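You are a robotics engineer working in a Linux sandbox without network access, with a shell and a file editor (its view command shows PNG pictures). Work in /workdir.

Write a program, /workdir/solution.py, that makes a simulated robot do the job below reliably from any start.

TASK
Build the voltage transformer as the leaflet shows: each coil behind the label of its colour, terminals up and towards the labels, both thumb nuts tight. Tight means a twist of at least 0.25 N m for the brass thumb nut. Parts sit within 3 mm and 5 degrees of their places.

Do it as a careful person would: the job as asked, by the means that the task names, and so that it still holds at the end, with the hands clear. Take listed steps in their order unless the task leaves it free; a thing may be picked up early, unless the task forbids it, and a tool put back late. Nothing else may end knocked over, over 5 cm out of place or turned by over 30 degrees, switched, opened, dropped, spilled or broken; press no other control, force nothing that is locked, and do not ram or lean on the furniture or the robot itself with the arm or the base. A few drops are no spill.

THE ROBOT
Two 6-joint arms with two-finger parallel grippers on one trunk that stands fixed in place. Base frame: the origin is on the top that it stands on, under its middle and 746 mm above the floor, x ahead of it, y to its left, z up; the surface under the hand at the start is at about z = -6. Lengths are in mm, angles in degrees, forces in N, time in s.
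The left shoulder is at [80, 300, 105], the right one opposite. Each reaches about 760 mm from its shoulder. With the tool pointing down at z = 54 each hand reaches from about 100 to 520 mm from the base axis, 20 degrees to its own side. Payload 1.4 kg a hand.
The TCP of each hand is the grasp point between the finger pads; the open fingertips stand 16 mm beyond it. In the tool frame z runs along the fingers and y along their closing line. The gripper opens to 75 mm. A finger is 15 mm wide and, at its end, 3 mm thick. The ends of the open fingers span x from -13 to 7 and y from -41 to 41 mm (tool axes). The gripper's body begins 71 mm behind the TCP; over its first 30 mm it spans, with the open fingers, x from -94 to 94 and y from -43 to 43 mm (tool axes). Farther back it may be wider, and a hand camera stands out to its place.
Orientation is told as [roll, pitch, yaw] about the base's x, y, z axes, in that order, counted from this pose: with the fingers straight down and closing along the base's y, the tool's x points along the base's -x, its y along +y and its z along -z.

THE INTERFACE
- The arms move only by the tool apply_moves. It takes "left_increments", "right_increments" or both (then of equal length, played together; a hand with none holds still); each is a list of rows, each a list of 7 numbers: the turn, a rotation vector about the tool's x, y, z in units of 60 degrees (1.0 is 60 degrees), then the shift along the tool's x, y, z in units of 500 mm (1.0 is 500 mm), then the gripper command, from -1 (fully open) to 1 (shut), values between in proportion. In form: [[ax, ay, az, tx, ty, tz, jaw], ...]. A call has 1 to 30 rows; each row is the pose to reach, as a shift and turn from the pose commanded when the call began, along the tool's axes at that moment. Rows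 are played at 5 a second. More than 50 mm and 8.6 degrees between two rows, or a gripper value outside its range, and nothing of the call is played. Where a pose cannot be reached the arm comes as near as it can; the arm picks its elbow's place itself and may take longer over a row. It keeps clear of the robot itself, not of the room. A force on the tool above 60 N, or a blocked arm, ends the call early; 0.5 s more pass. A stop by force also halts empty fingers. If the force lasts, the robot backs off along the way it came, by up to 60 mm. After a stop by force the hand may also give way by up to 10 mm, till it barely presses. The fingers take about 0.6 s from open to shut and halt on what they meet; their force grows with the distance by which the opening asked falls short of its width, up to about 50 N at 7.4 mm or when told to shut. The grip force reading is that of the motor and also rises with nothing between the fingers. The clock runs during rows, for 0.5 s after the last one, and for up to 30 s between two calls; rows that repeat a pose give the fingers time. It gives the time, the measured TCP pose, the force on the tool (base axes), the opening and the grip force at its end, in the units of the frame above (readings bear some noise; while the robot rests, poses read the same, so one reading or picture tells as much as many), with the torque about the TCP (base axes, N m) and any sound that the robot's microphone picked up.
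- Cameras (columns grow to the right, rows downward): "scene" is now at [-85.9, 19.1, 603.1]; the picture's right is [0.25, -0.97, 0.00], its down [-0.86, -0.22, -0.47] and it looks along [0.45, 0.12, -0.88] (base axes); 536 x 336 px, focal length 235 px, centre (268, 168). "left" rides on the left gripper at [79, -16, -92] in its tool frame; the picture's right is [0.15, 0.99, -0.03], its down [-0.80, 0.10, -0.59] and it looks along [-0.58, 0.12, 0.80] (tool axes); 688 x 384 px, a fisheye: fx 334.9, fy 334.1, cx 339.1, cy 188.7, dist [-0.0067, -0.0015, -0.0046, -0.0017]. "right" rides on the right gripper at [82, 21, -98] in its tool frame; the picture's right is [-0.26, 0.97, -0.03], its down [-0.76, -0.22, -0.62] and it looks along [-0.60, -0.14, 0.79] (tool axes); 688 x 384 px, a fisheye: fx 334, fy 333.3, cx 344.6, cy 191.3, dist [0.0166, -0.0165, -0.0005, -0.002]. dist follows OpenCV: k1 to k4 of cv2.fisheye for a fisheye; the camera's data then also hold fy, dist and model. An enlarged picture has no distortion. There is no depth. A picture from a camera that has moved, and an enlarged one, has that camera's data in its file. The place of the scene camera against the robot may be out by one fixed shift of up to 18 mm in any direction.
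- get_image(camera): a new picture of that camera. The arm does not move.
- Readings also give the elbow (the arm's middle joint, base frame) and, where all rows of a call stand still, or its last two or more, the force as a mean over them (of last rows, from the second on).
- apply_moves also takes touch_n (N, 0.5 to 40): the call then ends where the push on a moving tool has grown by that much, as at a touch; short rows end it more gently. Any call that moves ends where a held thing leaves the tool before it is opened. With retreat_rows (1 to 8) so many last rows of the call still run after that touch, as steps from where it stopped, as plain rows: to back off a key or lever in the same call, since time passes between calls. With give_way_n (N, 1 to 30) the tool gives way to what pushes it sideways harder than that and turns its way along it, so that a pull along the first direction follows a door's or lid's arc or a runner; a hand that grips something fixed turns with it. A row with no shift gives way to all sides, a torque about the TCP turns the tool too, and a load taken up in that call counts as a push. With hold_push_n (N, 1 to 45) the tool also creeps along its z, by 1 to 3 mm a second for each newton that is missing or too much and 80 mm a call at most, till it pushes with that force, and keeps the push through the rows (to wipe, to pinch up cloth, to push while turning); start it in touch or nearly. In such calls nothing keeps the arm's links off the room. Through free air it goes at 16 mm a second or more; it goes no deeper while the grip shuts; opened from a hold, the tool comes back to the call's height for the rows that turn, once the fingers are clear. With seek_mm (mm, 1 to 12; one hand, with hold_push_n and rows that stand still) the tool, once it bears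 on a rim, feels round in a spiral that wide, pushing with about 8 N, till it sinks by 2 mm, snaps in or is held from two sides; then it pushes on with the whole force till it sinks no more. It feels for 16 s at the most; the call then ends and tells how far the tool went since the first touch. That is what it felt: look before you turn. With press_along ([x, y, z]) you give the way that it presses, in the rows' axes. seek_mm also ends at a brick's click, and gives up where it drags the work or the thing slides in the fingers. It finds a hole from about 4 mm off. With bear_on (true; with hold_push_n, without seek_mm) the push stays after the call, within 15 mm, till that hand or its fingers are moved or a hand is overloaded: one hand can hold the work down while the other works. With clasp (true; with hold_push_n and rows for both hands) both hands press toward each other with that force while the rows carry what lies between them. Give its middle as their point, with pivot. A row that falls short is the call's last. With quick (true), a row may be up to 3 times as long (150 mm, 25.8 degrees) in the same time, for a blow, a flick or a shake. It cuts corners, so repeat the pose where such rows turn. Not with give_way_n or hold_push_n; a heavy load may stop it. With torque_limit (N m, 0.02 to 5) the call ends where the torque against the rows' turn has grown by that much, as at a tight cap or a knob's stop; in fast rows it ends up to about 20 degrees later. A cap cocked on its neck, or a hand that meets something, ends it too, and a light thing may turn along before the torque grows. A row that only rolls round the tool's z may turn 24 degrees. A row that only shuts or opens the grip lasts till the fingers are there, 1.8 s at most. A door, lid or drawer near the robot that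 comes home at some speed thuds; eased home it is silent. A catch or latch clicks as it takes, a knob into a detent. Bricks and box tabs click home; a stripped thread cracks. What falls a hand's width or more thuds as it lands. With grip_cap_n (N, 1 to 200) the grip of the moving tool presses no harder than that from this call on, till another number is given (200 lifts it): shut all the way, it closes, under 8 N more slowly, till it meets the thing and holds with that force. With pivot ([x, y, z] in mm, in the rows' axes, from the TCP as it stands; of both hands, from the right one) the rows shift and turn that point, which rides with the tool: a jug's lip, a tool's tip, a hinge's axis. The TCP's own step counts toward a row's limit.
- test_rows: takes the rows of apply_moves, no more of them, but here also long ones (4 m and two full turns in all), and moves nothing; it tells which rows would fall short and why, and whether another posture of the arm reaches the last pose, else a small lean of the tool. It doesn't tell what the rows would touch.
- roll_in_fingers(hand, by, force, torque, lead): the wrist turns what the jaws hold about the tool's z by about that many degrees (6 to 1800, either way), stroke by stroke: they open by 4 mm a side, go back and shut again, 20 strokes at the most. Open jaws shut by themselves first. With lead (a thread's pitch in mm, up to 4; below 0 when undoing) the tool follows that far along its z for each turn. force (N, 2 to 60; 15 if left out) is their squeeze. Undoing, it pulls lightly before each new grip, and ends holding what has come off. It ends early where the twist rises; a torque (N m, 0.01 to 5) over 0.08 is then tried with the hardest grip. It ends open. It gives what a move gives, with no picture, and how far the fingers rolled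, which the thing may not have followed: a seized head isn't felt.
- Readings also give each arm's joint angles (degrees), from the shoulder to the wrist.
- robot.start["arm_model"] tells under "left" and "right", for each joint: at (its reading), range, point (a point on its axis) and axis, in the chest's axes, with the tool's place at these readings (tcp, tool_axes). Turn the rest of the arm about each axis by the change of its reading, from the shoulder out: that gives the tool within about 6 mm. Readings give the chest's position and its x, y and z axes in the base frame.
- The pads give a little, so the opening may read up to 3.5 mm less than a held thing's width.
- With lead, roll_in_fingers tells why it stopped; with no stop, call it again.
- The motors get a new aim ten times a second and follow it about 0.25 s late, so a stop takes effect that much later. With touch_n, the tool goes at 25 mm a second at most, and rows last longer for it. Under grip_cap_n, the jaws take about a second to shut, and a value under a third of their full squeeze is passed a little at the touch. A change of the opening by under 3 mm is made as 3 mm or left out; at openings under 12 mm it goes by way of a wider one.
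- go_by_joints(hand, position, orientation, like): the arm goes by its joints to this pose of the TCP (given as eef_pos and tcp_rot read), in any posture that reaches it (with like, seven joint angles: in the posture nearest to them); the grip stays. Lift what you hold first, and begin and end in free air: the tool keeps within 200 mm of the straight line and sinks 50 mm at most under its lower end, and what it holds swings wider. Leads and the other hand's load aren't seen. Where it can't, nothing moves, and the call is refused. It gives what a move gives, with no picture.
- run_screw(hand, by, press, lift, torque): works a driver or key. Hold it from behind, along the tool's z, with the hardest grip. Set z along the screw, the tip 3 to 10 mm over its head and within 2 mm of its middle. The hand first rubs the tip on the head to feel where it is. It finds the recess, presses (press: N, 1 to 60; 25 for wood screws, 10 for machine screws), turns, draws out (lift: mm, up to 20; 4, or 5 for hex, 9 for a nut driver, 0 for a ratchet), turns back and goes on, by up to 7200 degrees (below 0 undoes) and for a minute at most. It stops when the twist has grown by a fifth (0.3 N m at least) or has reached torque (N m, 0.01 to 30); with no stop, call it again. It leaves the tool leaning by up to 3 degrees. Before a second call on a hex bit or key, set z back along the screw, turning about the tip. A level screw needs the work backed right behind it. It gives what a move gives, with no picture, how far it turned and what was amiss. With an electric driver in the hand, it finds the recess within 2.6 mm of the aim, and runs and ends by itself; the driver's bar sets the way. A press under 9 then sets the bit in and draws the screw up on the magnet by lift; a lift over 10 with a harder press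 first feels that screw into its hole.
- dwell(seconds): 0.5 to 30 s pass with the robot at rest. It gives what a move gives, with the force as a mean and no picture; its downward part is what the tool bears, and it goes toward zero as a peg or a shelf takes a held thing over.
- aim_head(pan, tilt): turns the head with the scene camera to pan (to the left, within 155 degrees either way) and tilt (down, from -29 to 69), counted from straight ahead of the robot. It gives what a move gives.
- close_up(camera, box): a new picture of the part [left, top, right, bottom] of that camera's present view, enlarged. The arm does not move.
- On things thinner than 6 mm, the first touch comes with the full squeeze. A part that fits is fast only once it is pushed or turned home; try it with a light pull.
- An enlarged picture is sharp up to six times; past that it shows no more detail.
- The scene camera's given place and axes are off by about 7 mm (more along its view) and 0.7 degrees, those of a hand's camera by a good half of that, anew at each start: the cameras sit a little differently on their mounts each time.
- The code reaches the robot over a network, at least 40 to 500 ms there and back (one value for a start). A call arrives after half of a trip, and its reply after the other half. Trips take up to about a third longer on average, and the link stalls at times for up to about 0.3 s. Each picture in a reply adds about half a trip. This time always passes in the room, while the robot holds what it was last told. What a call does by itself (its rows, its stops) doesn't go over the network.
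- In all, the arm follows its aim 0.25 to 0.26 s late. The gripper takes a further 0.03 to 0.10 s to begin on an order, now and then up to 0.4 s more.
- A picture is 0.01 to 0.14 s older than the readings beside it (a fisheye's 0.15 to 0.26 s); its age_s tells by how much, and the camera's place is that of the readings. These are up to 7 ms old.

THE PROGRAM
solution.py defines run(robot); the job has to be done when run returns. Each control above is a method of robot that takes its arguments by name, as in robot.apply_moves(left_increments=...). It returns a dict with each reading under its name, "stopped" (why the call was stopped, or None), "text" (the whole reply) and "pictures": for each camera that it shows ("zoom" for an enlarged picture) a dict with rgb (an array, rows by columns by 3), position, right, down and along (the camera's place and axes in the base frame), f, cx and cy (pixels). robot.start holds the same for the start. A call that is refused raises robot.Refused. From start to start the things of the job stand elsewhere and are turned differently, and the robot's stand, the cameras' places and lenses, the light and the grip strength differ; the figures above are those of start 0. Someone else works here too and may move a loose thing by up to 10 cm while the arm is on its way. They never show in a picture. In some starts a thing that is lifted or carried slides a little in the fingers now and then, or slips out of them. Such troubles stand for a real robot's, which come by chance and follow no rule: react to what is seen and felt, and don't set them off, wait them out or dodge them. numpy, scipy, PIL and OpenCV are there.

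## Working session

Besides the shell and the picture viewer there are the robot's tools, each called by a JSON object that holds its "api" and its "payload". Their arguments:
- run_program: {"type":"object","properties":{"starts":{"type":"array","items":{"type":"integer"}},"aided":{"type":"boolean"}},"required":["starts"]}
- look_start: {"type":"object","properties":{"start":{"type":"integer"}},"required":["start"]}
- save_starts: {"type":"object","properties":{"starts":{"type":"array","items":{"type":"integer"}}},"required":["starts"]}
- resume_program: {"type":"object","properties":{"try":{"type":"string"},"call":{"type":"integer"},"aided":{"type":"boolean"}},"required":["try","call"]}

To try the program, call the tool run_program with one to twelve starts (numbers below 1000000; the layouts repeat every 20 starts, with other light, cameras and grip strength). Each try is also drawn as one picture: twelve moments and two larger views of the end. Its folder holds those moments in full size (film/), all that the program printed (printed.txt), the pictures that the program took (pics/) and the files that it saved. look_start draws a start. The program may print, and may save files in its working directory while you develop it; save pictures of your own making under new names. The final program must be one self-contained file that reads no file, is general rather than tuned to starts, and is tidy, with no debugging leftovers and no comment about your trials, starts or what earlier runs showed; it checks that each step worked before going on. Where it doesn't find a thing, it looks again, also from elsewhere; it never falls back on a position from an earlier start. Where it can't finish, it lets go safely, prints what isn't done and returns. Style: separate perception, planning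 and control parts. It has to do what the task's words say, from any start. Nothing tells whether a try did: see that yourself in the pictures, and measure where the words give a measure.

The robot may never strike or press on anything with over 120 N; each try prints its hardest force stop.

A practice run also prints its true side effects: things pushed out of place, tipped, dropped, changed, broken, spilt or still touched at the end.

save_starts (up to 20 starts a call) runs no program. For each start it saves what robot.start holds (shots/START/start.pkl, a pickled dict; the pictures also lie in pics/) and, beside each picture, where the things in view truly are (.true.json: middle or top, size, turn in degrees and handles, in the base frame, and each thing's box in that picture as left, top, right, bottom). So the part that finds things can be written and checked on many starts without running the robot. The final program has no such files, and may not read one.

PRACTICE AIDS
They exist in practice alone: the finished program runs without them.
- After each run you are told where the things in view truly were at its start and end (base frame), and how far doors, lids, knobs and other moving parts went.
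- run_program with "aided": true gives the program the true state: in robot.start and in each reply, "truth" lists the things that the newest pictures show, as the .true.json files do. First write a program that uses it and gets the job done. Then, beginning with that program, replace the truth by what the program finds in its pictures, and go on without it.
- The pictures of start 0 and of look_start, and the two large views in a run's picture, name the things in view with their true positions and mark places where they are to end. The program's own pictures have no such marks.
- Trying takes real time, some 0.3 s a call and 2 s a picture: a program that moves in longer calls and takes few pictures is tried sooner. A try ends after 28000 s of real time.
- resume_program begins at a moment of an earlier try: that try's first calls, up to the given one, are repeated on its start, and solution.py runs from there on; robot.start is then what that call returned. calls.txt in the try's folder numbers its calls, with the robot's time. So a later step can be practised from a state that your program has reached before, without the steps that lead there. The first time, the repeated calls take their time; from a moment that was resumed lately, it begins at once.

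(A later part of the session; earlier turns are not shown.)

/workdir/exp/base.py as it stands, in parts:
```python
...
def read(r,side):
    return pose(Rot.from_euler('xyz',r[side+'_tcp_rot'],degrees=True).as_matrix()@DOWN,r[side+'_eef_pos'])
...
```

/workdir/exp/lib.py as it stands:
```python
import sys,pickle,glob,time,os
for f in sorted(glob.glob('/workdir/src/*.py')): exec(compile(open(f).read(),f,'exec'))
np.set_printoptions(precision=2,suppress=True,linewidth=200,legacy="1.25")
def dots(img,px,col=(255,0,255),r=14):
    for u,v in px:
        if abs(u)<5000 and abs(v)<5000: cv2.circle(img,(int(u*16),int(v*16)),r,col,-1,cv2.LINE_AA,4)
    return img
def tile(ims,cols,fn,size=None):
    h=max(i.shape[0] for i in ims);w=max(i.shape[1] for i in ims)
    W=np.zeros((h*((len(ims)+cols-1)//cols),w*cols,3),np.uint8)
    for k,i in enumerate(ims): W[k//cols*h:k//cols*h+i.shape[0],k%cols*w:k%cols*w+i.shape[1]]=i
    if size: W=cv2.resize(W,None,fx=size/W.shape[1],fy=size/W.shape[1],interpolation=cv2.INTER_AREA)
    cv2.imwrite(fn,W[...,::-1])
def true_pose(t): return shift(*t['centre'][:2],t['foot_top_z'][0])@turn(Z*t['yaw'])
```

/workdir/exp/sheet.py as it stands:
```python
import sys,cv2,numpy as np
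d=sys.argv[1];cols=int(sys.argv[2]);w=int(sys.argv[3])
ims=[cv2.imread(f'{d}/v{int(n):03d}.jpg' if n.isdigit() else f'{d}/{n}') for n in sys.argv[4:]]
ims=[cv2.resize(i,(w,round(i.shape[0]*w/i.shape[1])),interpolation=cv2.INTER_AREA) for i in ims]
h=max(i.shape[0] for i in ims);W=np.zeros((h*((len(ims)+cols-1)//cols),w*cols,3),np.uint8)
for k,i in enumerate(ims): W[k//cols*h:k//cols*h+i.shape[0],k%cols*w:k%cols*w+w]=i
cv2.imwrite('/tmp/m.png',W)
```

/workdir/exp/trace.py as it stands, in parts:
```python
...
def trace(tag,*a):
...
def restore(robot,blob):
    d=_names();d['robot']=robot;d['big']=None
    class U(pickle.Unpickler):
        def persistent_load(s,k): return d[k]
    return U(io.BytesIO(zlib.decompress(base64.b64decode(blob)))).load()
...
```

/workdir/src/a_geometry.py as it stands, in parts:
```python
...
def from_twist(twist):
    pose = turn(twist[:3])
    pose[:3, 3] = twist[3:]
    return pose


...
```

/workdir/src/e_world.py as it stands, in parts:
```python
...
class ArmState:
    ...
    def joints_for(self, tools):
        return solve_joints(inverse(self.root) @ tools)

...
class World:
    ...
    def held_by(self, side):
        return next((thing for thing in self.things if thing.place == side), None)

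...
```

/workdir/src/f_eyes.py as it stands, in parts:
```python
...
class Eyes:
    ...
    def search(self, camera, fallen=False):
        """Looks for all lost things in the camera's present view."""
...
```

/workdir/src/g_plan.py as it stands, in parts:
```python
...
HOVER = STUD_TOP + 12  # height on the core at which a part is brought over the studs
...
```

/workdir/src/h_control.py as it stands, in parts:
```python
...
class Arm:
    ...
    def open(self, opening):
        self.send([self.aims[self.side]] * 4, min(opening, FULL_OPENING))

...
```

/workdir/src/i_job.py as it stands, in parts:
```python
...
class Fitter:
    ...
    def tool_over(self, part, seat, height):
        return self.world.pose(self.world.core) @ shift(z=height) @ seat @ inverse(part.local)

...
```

```bash
cd /workdir && for t in 9 10 11 12; do echo "== t$t"; cat exp/t$t.py | cut -c1-200 | head -30; done; for r in 025 028 029 030 031; do echo "== $r"; grep -v '^ *\.$' runs/${r}_start16/printed.txt | cut -c1-220 | head -14; done
```

```text
== t9
def _run(robot):
    out=[]
    for pan in (-150,-90,-30,30,90,150):
        robot.aim_head(pan=float(pan),tilt=50.);robot.dwell(seconds=.5)
        out.append(robot.get_image(camera='scene')['pictures']['scene'])
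    pickle.dump(out,open('pano.bin','wb'))
== t10
def _run(robot):
    f,kind,seat=restore(robot,_BLOB)
    w=f.world;f.take_stock()
    part=next(t for t in w.things if t.kind is kind)
    fails=[]
    for i in range(7):
        hold=Router(w,part,seat,fails).route()[0]
        tool=hold.pose@hold.grip.pose;fails.append((hold.side,tool));a=f.arms[hold.side]
        goal=a.state.motors_for(a.state.joints_for(tool))
        for n in (9,28):
            aims=np.linspace(a.aims[a.side],goal,n)
            print('T',hold.side,goal.round(),robot.test_rows(**a.rows(aims,46))['text'][:330].replace('\n',' | '))
== t11
def _run(robot):
    f,kind,seat=restore(robot,_BLOB)
    w=f.world
    for a in f.arms.values(): a.fold()
    rng=np.random.default_rng(0);out=[]
    for actual in (75,0):
      for a in f.arms.values(): a.send([a.aims[a.side]]*7,actual)
      for k in range(450 if actual else 150):
        side='left' if k%4 else 'right';a=f.arms[side]
        while True:
            if k%3: p=arm_root(side)+rng.uniform(-1,1,3)*(170,230,0);p[2]=rng.uniform(5,45)
            else: p=np.array([rng.uniform(-40,160),rng.uniform(-160,160),rng.uniform(5,45)])
            T=shift(*p)@turn(np.r_[rng.normal(0,22,2),0])@turn(rng.uniform(0,360)*Z)@DOWN
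            d=unit((p-(arm_root(side) if k%3 else 0))*(1,1,0)) if rng.random()<.7 else Z
            tools=np.array([shift(*(d*t-arm_root(side)))@T for t in np.linspace(60,0,21)])
            J=solve_joints(tools)
            if joint_room(J).min()<1: continue
            c=Clearance(w,side);c.obstacles=c.obstacles[:4];c.middles=c.middles[:4];c.radii=c.radii[:4]
            if c.gaps(J[0],75,30)[2:].min()>20 and c.gaps(J[-1],75,30)[2:].min()<5: break
        top=solve_joints(shift(z=120)@tools[0])
        aims=np.vstack([np.linspace(a.aims[side],top,7),np.linspace(top,J[0],4)[1:-1],J])
        try: t=robot.test_rows(**a.rows(aims,actual))['text']
        except robot.Refused as e: continue
        out.append((actual,side,J,t))
    pickle.dump((out,{s:w.arms[s].told_mount for s in SIDES}),open('guard.bin','wb'))
== t12
def _run(robot):
    f,kind,seat=restore(robot,_BLOB)
    w=f.world
    for a in f.arms.values(): a.fold()
    print('R',robot.start['arm_model']['right']['range'],robot.start['arm_model']['left']['range'])
    a=f.arms['right'];mid=np.array([0,10,-10,-60,0,0.])
    for j in range(1,6):
      for lim,sg in ((JOINT_LOW[j],-1),(JOINT_HIGH[j],1)):
        J=np.tile(mid,(18,1));J[:,j]=lim+sg*np.arange(-7,11)
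        aims=np.vstack([np.linspace(a.aims['right'],J[0],13)[:-1],J])
        t=robot.test_rows(**a.rows(aims,75))['text'];m=re.search(r'\(row (\d+)(.*)',t)
        print('L',j,lim,(aims[int(m[1])-1,j].round(),m[2][:90]) if m else t[:50])
    def err(): return (a.aims['right']-a.state.motors)
    a.follow([np.array([10,0,0,-30,10,20.])]);print('G0',err(),a.reading['time_s'])
    for d in (0,1,3,-3):
        aim=a.aims['right']+d
        T=shift(*arm_root('right'))@link_poses(aim)[-1]
        r=robot.go_by_joints(hand='right',position=T[:3,3].tolist(),orientation=Rotation.from_matrix((T@DOWN)[:3,:3]).as_euler('xyz',degrees=True).tolist(),like=a.reading['right_joint angles'])
        w.take(r);a.aims['right']=aim;print('G',d,err(),r['time_s'],r['text'].split('\n')[0][:80],r['text'].split('\n')[-1][:80])
        a.open(75);print('G after',err())
== 025
[-34.35 -48.59  24.16 -35.48  11.22  12.23] [48.91 80.   80.   80.   80.  ] [354.47 400.89  -6.71] 12.793021218009407
== 028
  [1] follow core scene sup 0.78 n 1023 col 0.37 d [ 0.   -0.06 -0.08  0.16 -0.49  0.7 ]
      miss [ 0.   -0.06 -0.08  0.16 -0.49  0.7 ] chi 1
  [2] follow thumb nut scene sup 0.88 n 110 col 0.89 d [-0.3   0.51 -0.    0.02 -0.12 -0.43]
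      miss [-0.3   0.51 -0.    0.02 -0.12 -0.43] chi 0
  [3] follow thumb nut scene sup 0.80 n 89 col 0.91 d [ 0.09 -0.21 -0.    0.06  0.01  0.13]
      miss [ 0.09 -0.21 -0.    0.06  0.01  0.13] chi 0
  [4] follow clamp bar scene sup 0.99 n 182 col 0.96 d [ 0.13  0.12 -0.07  0.16 -0.03 -0.11]
      miss [ 0.13  0.12 -0.07  0.16 -0.03 -0.11] chi 0
  [5] follow yoke scene sup 0.99 n 161 col 0.84 d [-0.01 -0.04  0.02  0.02 -0.12 -0.66]
      miss [-0.01 -0.04  0.02  0.02 -0.12 -0.66] chi 0
138s route yoke 2.2 15 [('left', array([-11., 159.]), 24, 0.8, 0), ('left', array([394., 168.]), 24, 1.3, 0)]
T left [-124.  -23.   58.  -32.   21.   95.] left hand would fall short: row 9 (row 9: the arm would meet the robot's body; short by 13.0 mm and 1.0 degrees; no clear posture reaches the last pose from here; it does with
T left [-124.  -23.   58.  -32.   21.   95.] left hand would fall short: row 28 (row 28: the arm would meet the robot's body; short by 12.0 mm and 1.0 degrees; no clear posture reaches the last pose from here; it does wi
139s route yoke 3.4 23 [('left', array([-11., 159.]), 18, 1.4, 0), ('left', array([394., 168.]), 18, 2.0, 0)]
== 029
== 030
Traceback (most recent call last):
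  File "solution.py", line 2345, in run
    try: _run(_Counted(robot))
         ~~~~^^^^^^^^^^^^^^^^^
  File "solution.py", line 2354, in _run
    print('R',[j['range'] for j in robot.start['arm_model']['right']['joints']] if 'arm_model' in robot.start else '')
                                   ~~~~~~~~~~~~~~~~~~~~~~~~~~~~~~~~~^^^^^^^^^^
KeyError: 'joints'
EXCEPTION
== 031
R [[-148.0, 173.0], [-88.0, 118.0], [0.0, 0.0], [2.0, 175.0], [-88.0, 88.0], [2.0, 178.0], [-118.0, 118.0]] [[-148.0, 173.0], [-88.0, 118.0], [0.0, 0.0], [2.0, 175.0], [-88.0, 88.0], [2.0, 178.0], [-118.0, 118.0]]
L 1 -88.0 (-89.0, ': joint 2 at its end (1 is at the shoulder); short by 6.0 mm and 1.0 degrees; no clear pos')
L 1 118.0 (119.0, ': joint 2 at its end (1 is at the shoulder); short by 8.0 mm and 1.0 degrees; no clear pos')
L 2 -68.0 every row is in reach
L 2 85.0 (57.0, ": the arm would meet the robot's body; short by 41.0 mm and 6.0 degrees; no clear posture ")
L 3 -178.0 (-179.0, ': joint 4 at its end (1 is at the shoulder); short by 3.0 mm and 1.0 degrees; no clear pos')
L 3 -2.0 (-1.0, ': joint 4 at its end (1 is at the shoulder); short by 4.0 mm and 1.0 degrees; no clear pos')
L 4 -80.0 (-90.0, ': joint 5 at its end (1 is at the shoulder); short by 5.0 mm and 2.0 degrees; no clear pos')
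L 4 80.0 (90.0, ': joint 5 at its end (1 is at the shoulder); short by 5.0 mm and 2.0 degrees; no clear pos')
L 5 -118.0 (-121.0, ': joint 6 at its end (1 is at the shoulder); short by 3.0 mm and 3.0 degrees; no clear pos')
L 5 118.0 (121.0, ': joint 6 at its end (1 is at the shoulder); short by 2.0 mm and 3.0 degrees; no clear pos')
G0 [ 0.05  0.23 -0.03 -0.61  0.35  0.55] 396.7
G 0 [ 0.19 -0.02 -0.   -0.65  0.25  0.38] 397.6 time_s: 397.6 stops so far: 1
G after [-0.01 -0.01 -0.01 -0.65  0.24  0.38]
```

```bash
cd /workdir && ls runs/024_start16/cp_*; head -5 runs/028_start16/calls.txt; grep "^T " runs/028_start16/printed.txt | cut -c1-420 | awk 'NR%2==1'; for f in runs/024_start16/cp_*; do if grep -q "$(head -c 3000 $f | tail -c 100)" runs/028_start16/solution.py; then echo $f; fi; done
```

```text
runs/024_start16/cp_042_fit.bin
runs/024_start16/cp_096_fit.bin
runs/024_start16/cp_180_fit.bin
runs/024_start16/cp_190_fit.bin
runs/024_start16/cp_261_fit.bin
runs/024_start16/cp_320_fit.bin
runs/024_start16/cp_338_fit.bin
runs/024_start16/cp_355_fit.bin
runs/024_start16/cp_372_fit.bin
runs/024_start16/cp_389_fit.bin
runs/024_start16/cp_406_fit.bin
runs/024_start16/cp_423_fit.bin
runs/024_start16/cp_440_fit.bin
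runs/024_start16/cp_457_fit.bin
runs/024_start16/cp_474_fit.bin
1 0.1 s get_image
2 0.5 s close_up
3 0.8 s close_up
4 1.1 s close_up
5 1.4 s close_up
T left [-124.  -23.   58.  -32.   21.   95.] left hand would fall short: row 9 (row 9: the arm would meet the robot's body; short by 13.0 mm and 1.0 degrees; no clear posture reaches the last pose from here; it does with the tool turned by [12.0, -7.0, 5.0] degrees about the base axes)
T left [-107.  -21.   56.  -30.  -21. -103.] left hand would fall short: row 8, 9 (row 8: the arm would meet the robot's body; short by 59.0 mm and 287.0 degrees; no clear posture reaches the last pose from here; it does with the tool turned by [3.0, -14.0, -4.0] degrees about the base axes)
T left [-130.  -20.   57.  -30.   26.  102.] left hand would fall short: row 9 (row 9: the arm would meet the robot's body; short by 12.0 mm and 2.0 degrees; no clear posture reaches the last pose from here; it does with the tool turned by [12.0, -7.0, 7.0] degrees about the base axes)
T left [-78.   4.  51. -32. -25.  44.] left hand would fall short: row 9 (row 9: the arm would meet the robot's body; short by 21.0 mm and 4.0 degrees; no clear posture reaches the last pose from here; it does with the tool turned by [13.0, 5.0, -6.0] degrees about the base axes)
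T left [-88. -12.  55. -36. -14.  58.] left hand would fall short: row 9 (row 9: the arm would meet the robot's body; short by 15.0 mm and 2.0 degrees; no clear posture reaches the last pose from here; it does with the tool turned by [14.0, 4.0, -3.0] degrees about the base axes)
T left [-107.  -21.   56.  -30.  -21. -103.] left hand would fall short: row 8, 9 (row 8: the arm would meet the robot's body; short by 59.0 mm and 287.0 degrees; no clear posture reaches the last pose from here; it does with the tool turned by [3.0, -14.0, -4.0] degrees about the base axes)
T right [ 98.  40. -17. -39.  17.  50.] right hand would fall short: row 9 (row 9: the arm would meet the robot's body; short by 94.0 mm and 15.0 degrees; another posture of the arm reaches the last pose)
runs/024_start16/cp_320_fit.bin
runs/024_start16/cp_338_fit.bin
runs/024_start16/cp_355_fit.bin
runs/024_start16/cp_372_fit.bin
runs/024_start16/cp_389_fit.bin
runs/024_start16/cp_406_fit.bin
runs/024_start16/cp_423_fit.bin
runs/024_start16/cp_440_fit.bin
runs/024_start16/cp_457_fit.bin
runs/024_start16/cp_474_fit.bin
```

```bash
cd /workdir && grep -n "" runs/024_start5/printed.txt | awk -F: '/\[19[0-9]\]|\[2[01][0-9]\]/{p=1} /\[221\]/{p=0} p' | sed "s/  */ /g; s/\[ /[/g; s/array//g" | cut -c1-170 | head -70
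```

```text
385: [190] follow core right sup 0.82 n 480 col 0.59 d [-0.01 0.05 0.02 -0. -0.41 -0.28]
386: miss [-0.01 0.05 0.02 -0. -0.41 -0.28] chi 0
387: [191] inspect blue coil right sup 0.96 n 120 col 0.23 d [-0.05 0.15 -0.03 -0.39 -0.44 0.1 ]
388:339s seated blue coil True [-0.05 0.15 -0.03 -0.39 -0.44 0.1 ]
389: [192] follow core scene sup 0.82 n 1011 col 0.38 d [0.05 0.02 -0.06 -0.63 -0.05 1.16]
390: miss [0.05 0.02 -0.06 -0.63 -0.05 1.16] chi 1
391: [193] follow red coil scene sup 0.95 n 194 col 0.82 d [-0.03 0.05 -0.1 0.03 0.09 -0.13]
392: miss [-0.03 0.05 -0.1 0.03 0.09 -0.13] chi 0
393: [194] follow thumb nut scene sup 0.62 n 106 col 0.96 d [0.1 -0.07 0. 0.02 0.01 0.17]
394: miss [0.1 -0.07 0. 0.02 0.01 0.17] chi 0
395: [195] follow thumb nut scene sup 0.87 n 110 col 0.93 d [0.14 0.52 0. 0.16 -0.05 -0.42]
396: miss [0.14 0.52 0. 0.16 -0.05 -0.42] chi 0
397: [196] follow clamp bar scene sup 1.00 n 182 col 1.00 d [0.04 0.06 -0.03 0.03 0.05 -0.11]
398: miss [0.04 0.06 -0.03 0.03 0.05 -0.11] chi 0
399: [197] follow yoke scene sup 0.99 n 188 col 0.84 d [0.23 -0.02 0.02 0.17 -0.14 -0.68]
400: miss [0.23 -0.02 0.02 0.17 -0.14 -0.68] chi 0
401:348s route red coil 3.7 44 [('right', ([568., -282.]), 36, 2.2, 0), ('right', ([160., -40.]), 36, 0.3, 0), ('left', ([160., -40.]), 48, 0.5, 0), ('left', ([392., -163
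402: [198] follow red coil right sup 0.99 n 153 col 0.92 d [0.17 0.15 -0.18 0.1 0.13 0.03]
403: miss [0.17 0.15 -0.18 0.1 0.13 0.03] chi 1
404: [199] follow red coil right sup 0.99 n 211 col 0.76 d [-0.08 -0.08 -0.13 0.25 0.38 -0.55]
405: miss [-0.08 -0.08 -0.13 0.25 0.38 -0.55] chi 0
406: [200] follow red coil right sup 0.95 n 207 col 0.65 d [-0.09 0.04 0.06 0.11 -0.15 -0.13]
407: miss [-0.09 0.04 0.06 0.11 -0.15 -0.13] chi 0
408:360s width 55.7 29.6
409: [201] inspect red coil right sup 0.96 n 168 col 0.60 d [0.14 0.08 0.03 -0.46 -0.01 0.57]
410:365s route red coil 1.3 35 [('right', ([160., -40.]), 36, 0.1, 0), ('left', ([160., -40.]), 48, 0.5, 0), ('left', ([392., -163.]), 48, 0.7, 0)]
411: [202] follow yoke right sup 0.98 n 143 col 0.66 d [-0.2 0.5 0.52 -1.92 1.17 -0.36]
412: miss [-0.2 0.5 0.52 -1.92 1.17 -0.36] chi 4
413: [203] inspect red coil right sup 0.94 n 179 col 0.65 d [-0.29 3.22 -0.14 -1.8 -0.17 -0.79]
414: [204] follow red coil right sup 0.98 n 204 col 0.80 d [-0.14 -0.1 0.33 2.37 -1.34 -0.11]
415: miss [-0.14 -0.1 0.33 2.37 -1.34 -0.11] chi 0
416:392s route red coil 1.2 9 [('left', ([158., -42.]), 48, 0.6, 0), ('left', ([392., -162.]), 48, 0.6, 0)]
417: [205] follow red coil left sup 0.98 n 145 col 0.74 d [0.38 0.29 -0.19 2.54 1.16 -0.9 ]
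418: miss [0.38 0.29 -0.19 2.54 1.16 -0.9 ] chi 2
419: [206] follow red coil left sup 0.99 n 147 col 0.61 d [0.02 0.19 0. -0.95 -0.28 -0.46]
420: miss [0.02 0.19 0. -0.95 -0.28 -0.46] chi 0
421: [207] follow red coil left sup 0.96 n 114 col 0.29 d [-0.28 -0.08 -0.14 -0.83 0.64 0.78]
422: miss [-0.28 -0.08 -0.14 -0.83 0.64 0.78] chi 2
423:406s width 55.7 29.8
424: [208] inspect red coil left sup 0.99 n 84 col 0.37 d [-0.04 0.35 -0.21 1.54 0.19 0.51]
425:411s route red coil 0.2 1 [('left', ([392., -162.]), 48, 0.2, 0)]
426: [209] inspect red coil left sup 1.00 n 84 col 0.38 d [0.13 -1.29 0.04 0.08 -0.22 0.58]
427:Setback with the red coil: the hand's camera can't see the core
428: [210] follow core scene sup 0.82 n 1011 col 0.38 d [0.05 0.03 -0.03 -0.49 -0.08 1.07]
429: miss [0.05 0.03 -0.03 -0.49 -0.08 1.07] chi 1
430: [211] follow thumb nut scene sup 0.59 n 107 col 0.96 d [0.09 -0.06 0. 0.01 -0.02 0.15]
431: miss [0.09 -0.06 0. 0.01 -0.02 0.15] chi 0
432: [212] follow thumb nut scene sup 0.90 n 110 col 0.94 d [0.17 0.5 0. 0.15 -0.05 -0.37]
433: miss [0.17 0.5 0. 0.15 -0.05 -0.37] chi 0
434: [213] follow clamp bar scene sup 1.00 n 182 col 0.99 d [0.05 0.06 -0.04 0.01 0. -0.08]
435: miss [0.05 0.06 -0.04 0.01 0. -0.08] chi 0
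436: [214] follow yoke scene sup 0.99 n 188 col 0.84 d [0.26 -0.01 -0.01 0.13 -0.14 -0.7 ]
437: miss [0.26 -0.01 -0.01 0.13 -0.14 -0.7 ] chi 1
438:429s route red coil 1.8 1 [('left', ([392., -162.]), 47, 1.8, 0)]
439: [215] inspect red coil left sup 0.85 n 138 col 0.61 d [2.32 -4.56 0.09 -0.88 0.38 -1.54]
440: [216] follow core left sup 0.86 n 219 col 0.31 d [-0.3 0.57 -0.29 0.45 -4.99 -2.94]
441: miss [-0.3 0.57 -0.29 0.45 -4.99 -2.94] chi 4
442: [217] inspect red coil left sup 0.87 n 143 col 0.56 d [1.12 -1.94 0.56 2.73 1.65 -0.66]
443: [218] inspect red coil left sup 0.88 n 139 col 0.49 d [0.17 0.18 -0.02 -0.07 0.43 -0.08]
444:453s lower [1.53 -0.97 0.28 2.23 5.78 74.99] goal 59.8 lag [-3.91 -3.5 -14.99] [3.8, -1.3, -2.3]
445: [219] inspect red coil left sup 0.90 n 128 col 0.48 d [-0.04 0.29 -0.35 -0.24 0.64 0.02]
446:458s lower [1.01 -0.62 0.1 2.71 4.94 67.49] goal 60.4 lag [-4.22 -2.06 -6.87] [11.1, -12.0, 3.3]
447: [220] inspect red coil left sup 0.90 n 128 col 0.48 d [0.04 0.14 -0.05 -0.14 0.05 0.03]
448:462s lower [0.75 -0.62 0.3 3.57 3.66 62.74] goal 58.1 lag [-4.16 -0.8 -4.43] [10.3, -6.2, 1.8]
```

```bash
cd /workdir && python3 exp/sheet.py runs/024_start5 3 420 209 215 216 217 218 220 && grep -n "" runs/024_start5/printed.txt | sed -n '449,490p' | grep -E "lower|Setback|core" | sed "s/  */ /g; s/\[ /[/g; s/array//g" | cut -c1-150; ls runs/024_start5/cp_*; ls runs/024_start5/pics | wc -l
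```

```text
450:467s lower [0.52 -0.79 0.43 4.28 3.07 61.22] goal 56.7 lag [-4.66 -0.27 -4.37] [11.9, -8.2, 3.9]
452:471s lower [0.39 -0.64 0.32 4.69 2.03 59.92] goal 56.2 lag [-4.62 0.82 -3.54] [13.1, -7.1, 5.6]
454:476s lower [0.26 -0.62 0.26 4.62 1.83 59.52] goal 56.1 lag [-4.63 0.7 -3.33] [8.6, -1.4, 1.1]
456:480s lower [0.12 -0.66 0.15 4.45 1.42 59.25] goal 56.1 lag [-4.02 1.14 -3.05] [3.8, 5.2, -2.5]
458:484s lower [0.12 -0.73 0.19 4.23 1.23 59.18] goal 56.1 lag [-3.78 1. -3. ] [10.1, -2.8, 3.0]
460:487s lower [0.01 -0.8 0.13 3.87 0.93 59.09] goal 56.1 lag [-3.35 1.01 -2.94] [13.2, -5.6, 5.1]
462:492s lower [-0.2 -0.64 0.24 3.44 0.32 58.74] goal 56.1 lag [-2.88 1.07 -2.66] [11.2, -4.1, 4.0]
464:497s lower [-0.32 -0.64 0.19 2.99 -1.07 58.51] goal 56.1 lag [-1.58 2.08 -2.44] [6.4, 4.0, -0.9]
466:500s lower [-0.3 -0.6 0.21 2.74 -1.31 58.52] goal 56.1 lag [-1.37 2.11 -2.44] [14.2, -6.4, 6.3]
468:505s lower [-0.25 -0.72 0.05 1.31 -2.98 58.32] goal 56.1 lag [0.94 2.59 -2.46] [-1.2, 12.8, -5.6]
470:509s lower [-0.29 -0.67 0.03 1.28 -2.95 58.08] goal 56.1 lag [0.36 2.3 -2.07] [4.8, 2.5, 0.8]
471:Setback with the red coil: the red coil can't be lined up
472: [232] follow core scene sup 0.25 n 1010 col 0.41 d [-0.02 -0.55 -0.23 -0.24 -0.07 -0.3 ]
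481: [237] identify core scene sup 0.61 n 819 col 0.44 d [0. 0. 0. 0. 0. 0.]
runs/024_start5/cp_046_fit.bin
runs/024_start5/cp_132_fit.bin
runs/024_start5/cp_191_fit.bin
runs/024_start5/cp_259_fit.bin
runs/024_start5/cp_308_fit.bin
runs/024_start5/cp_349_fit.bin
runs/024_start5/cp_430_fit.bin
runs/024_start5/cp_478_fit.bin
runs/024_start5/cp_514_fit.bin
runs/024_start5/cp_671_fit.bin
676
```

View /tmp/m.png

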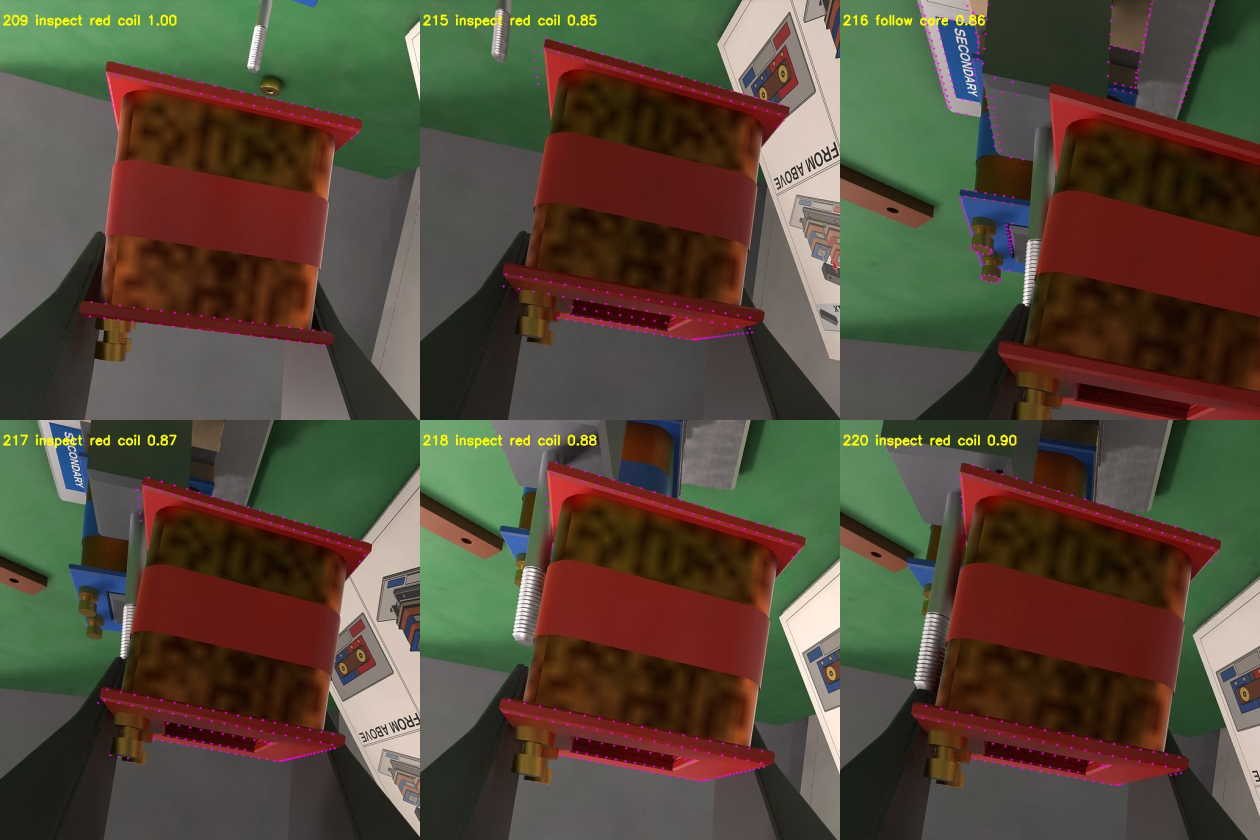

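```bash
cd /workdir && cat > /tmp/c.py <<'E'
import glob,re,collections
for p in sorted(glob.glob('/workdir/runs/02[04]_start*/printed.txt')):
    L=open(p).read().split('\n');c=collections.Counter();low=[]
    for i,l in enumerate(L):
        if ' lower ' in l:
            j=i-1;blk=[]
            while j>0 and L[j].startswith('  '): blk.append(L[j]);j-=1
            blk=blk[:3]
            f=[b for b in blk if 'follow core' in b];k=re.search(r'inspect (\w+ ?\w*?) (left|right)',' '.join(blk))
            k=k[1] if k else 'NOINSPECT'
            c['all']+=1
            if not f: c['none '+k]+=1
            else:
                s,n=re.search(r'sup (\S+) n (\d+)',f[0]).groups()
                if float(s)<.6 or int(n)<60: low.append((k,s,n))
    print(p.split('/')[-2],dict(c),low[:6],len(low))
E
python3 /tmp/c.py
cat > /tmp/d.py <<'E'
exec(open('/workdir/exp/lib.py').read());exec(open('/workdir/exp/trace.py').read())
f,kind,seat=restore(None,open('/workdir/runs/024_start5/cp_308_fit.bin').read());w=f.world
p=w.held_by('left');a=w.arms['left']
print(a.joints_for(f.tool_over(p,seat,HOVER-seat[2,3])))
p.local=p.local@from_twist(np.array([2.32,-4.56,0.09,-0.88,0.38,-1.54]))
print(a.joints_for(f.tool_over(p,seat,HOVER-seat[2,3])))
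E
python3 /tmp/d.py
```

```text
020_start0 {'all': 94} [] 0
020_start1 {'all': 438} [] 0
020_start31 {'all': 85} [] 0
020_start4 {'all': 138} [] 0
020_start6 {'all': 90} [] 0
020_start7 {'all': 87} [] 0
024_start1 {'all': 78} [] 0
024_start12 {'all': 94} [] 0
024_start13 {'all': 76} [] 0
024_start14 {'all': 81} [] 0
024_start15 {'all': 92} [] 0
024_start16 {'all': 58} [] 0
024_start18 {'all': 85} [] 0
024_start2 {'all': 73} [] 0
024_start3 {'all': 86} [] 0
024_start5 {'all': 110, 'none red coil': 14} [] 0
024_start8 {'all': 86} [] 0
024_start9 {'all': 85} [] 0
[-57.52  43.25 -51.76 -35.09  17.06  18.28]
[-55.92  55.17 -76.24 -18.93  12.97  19.69]
```

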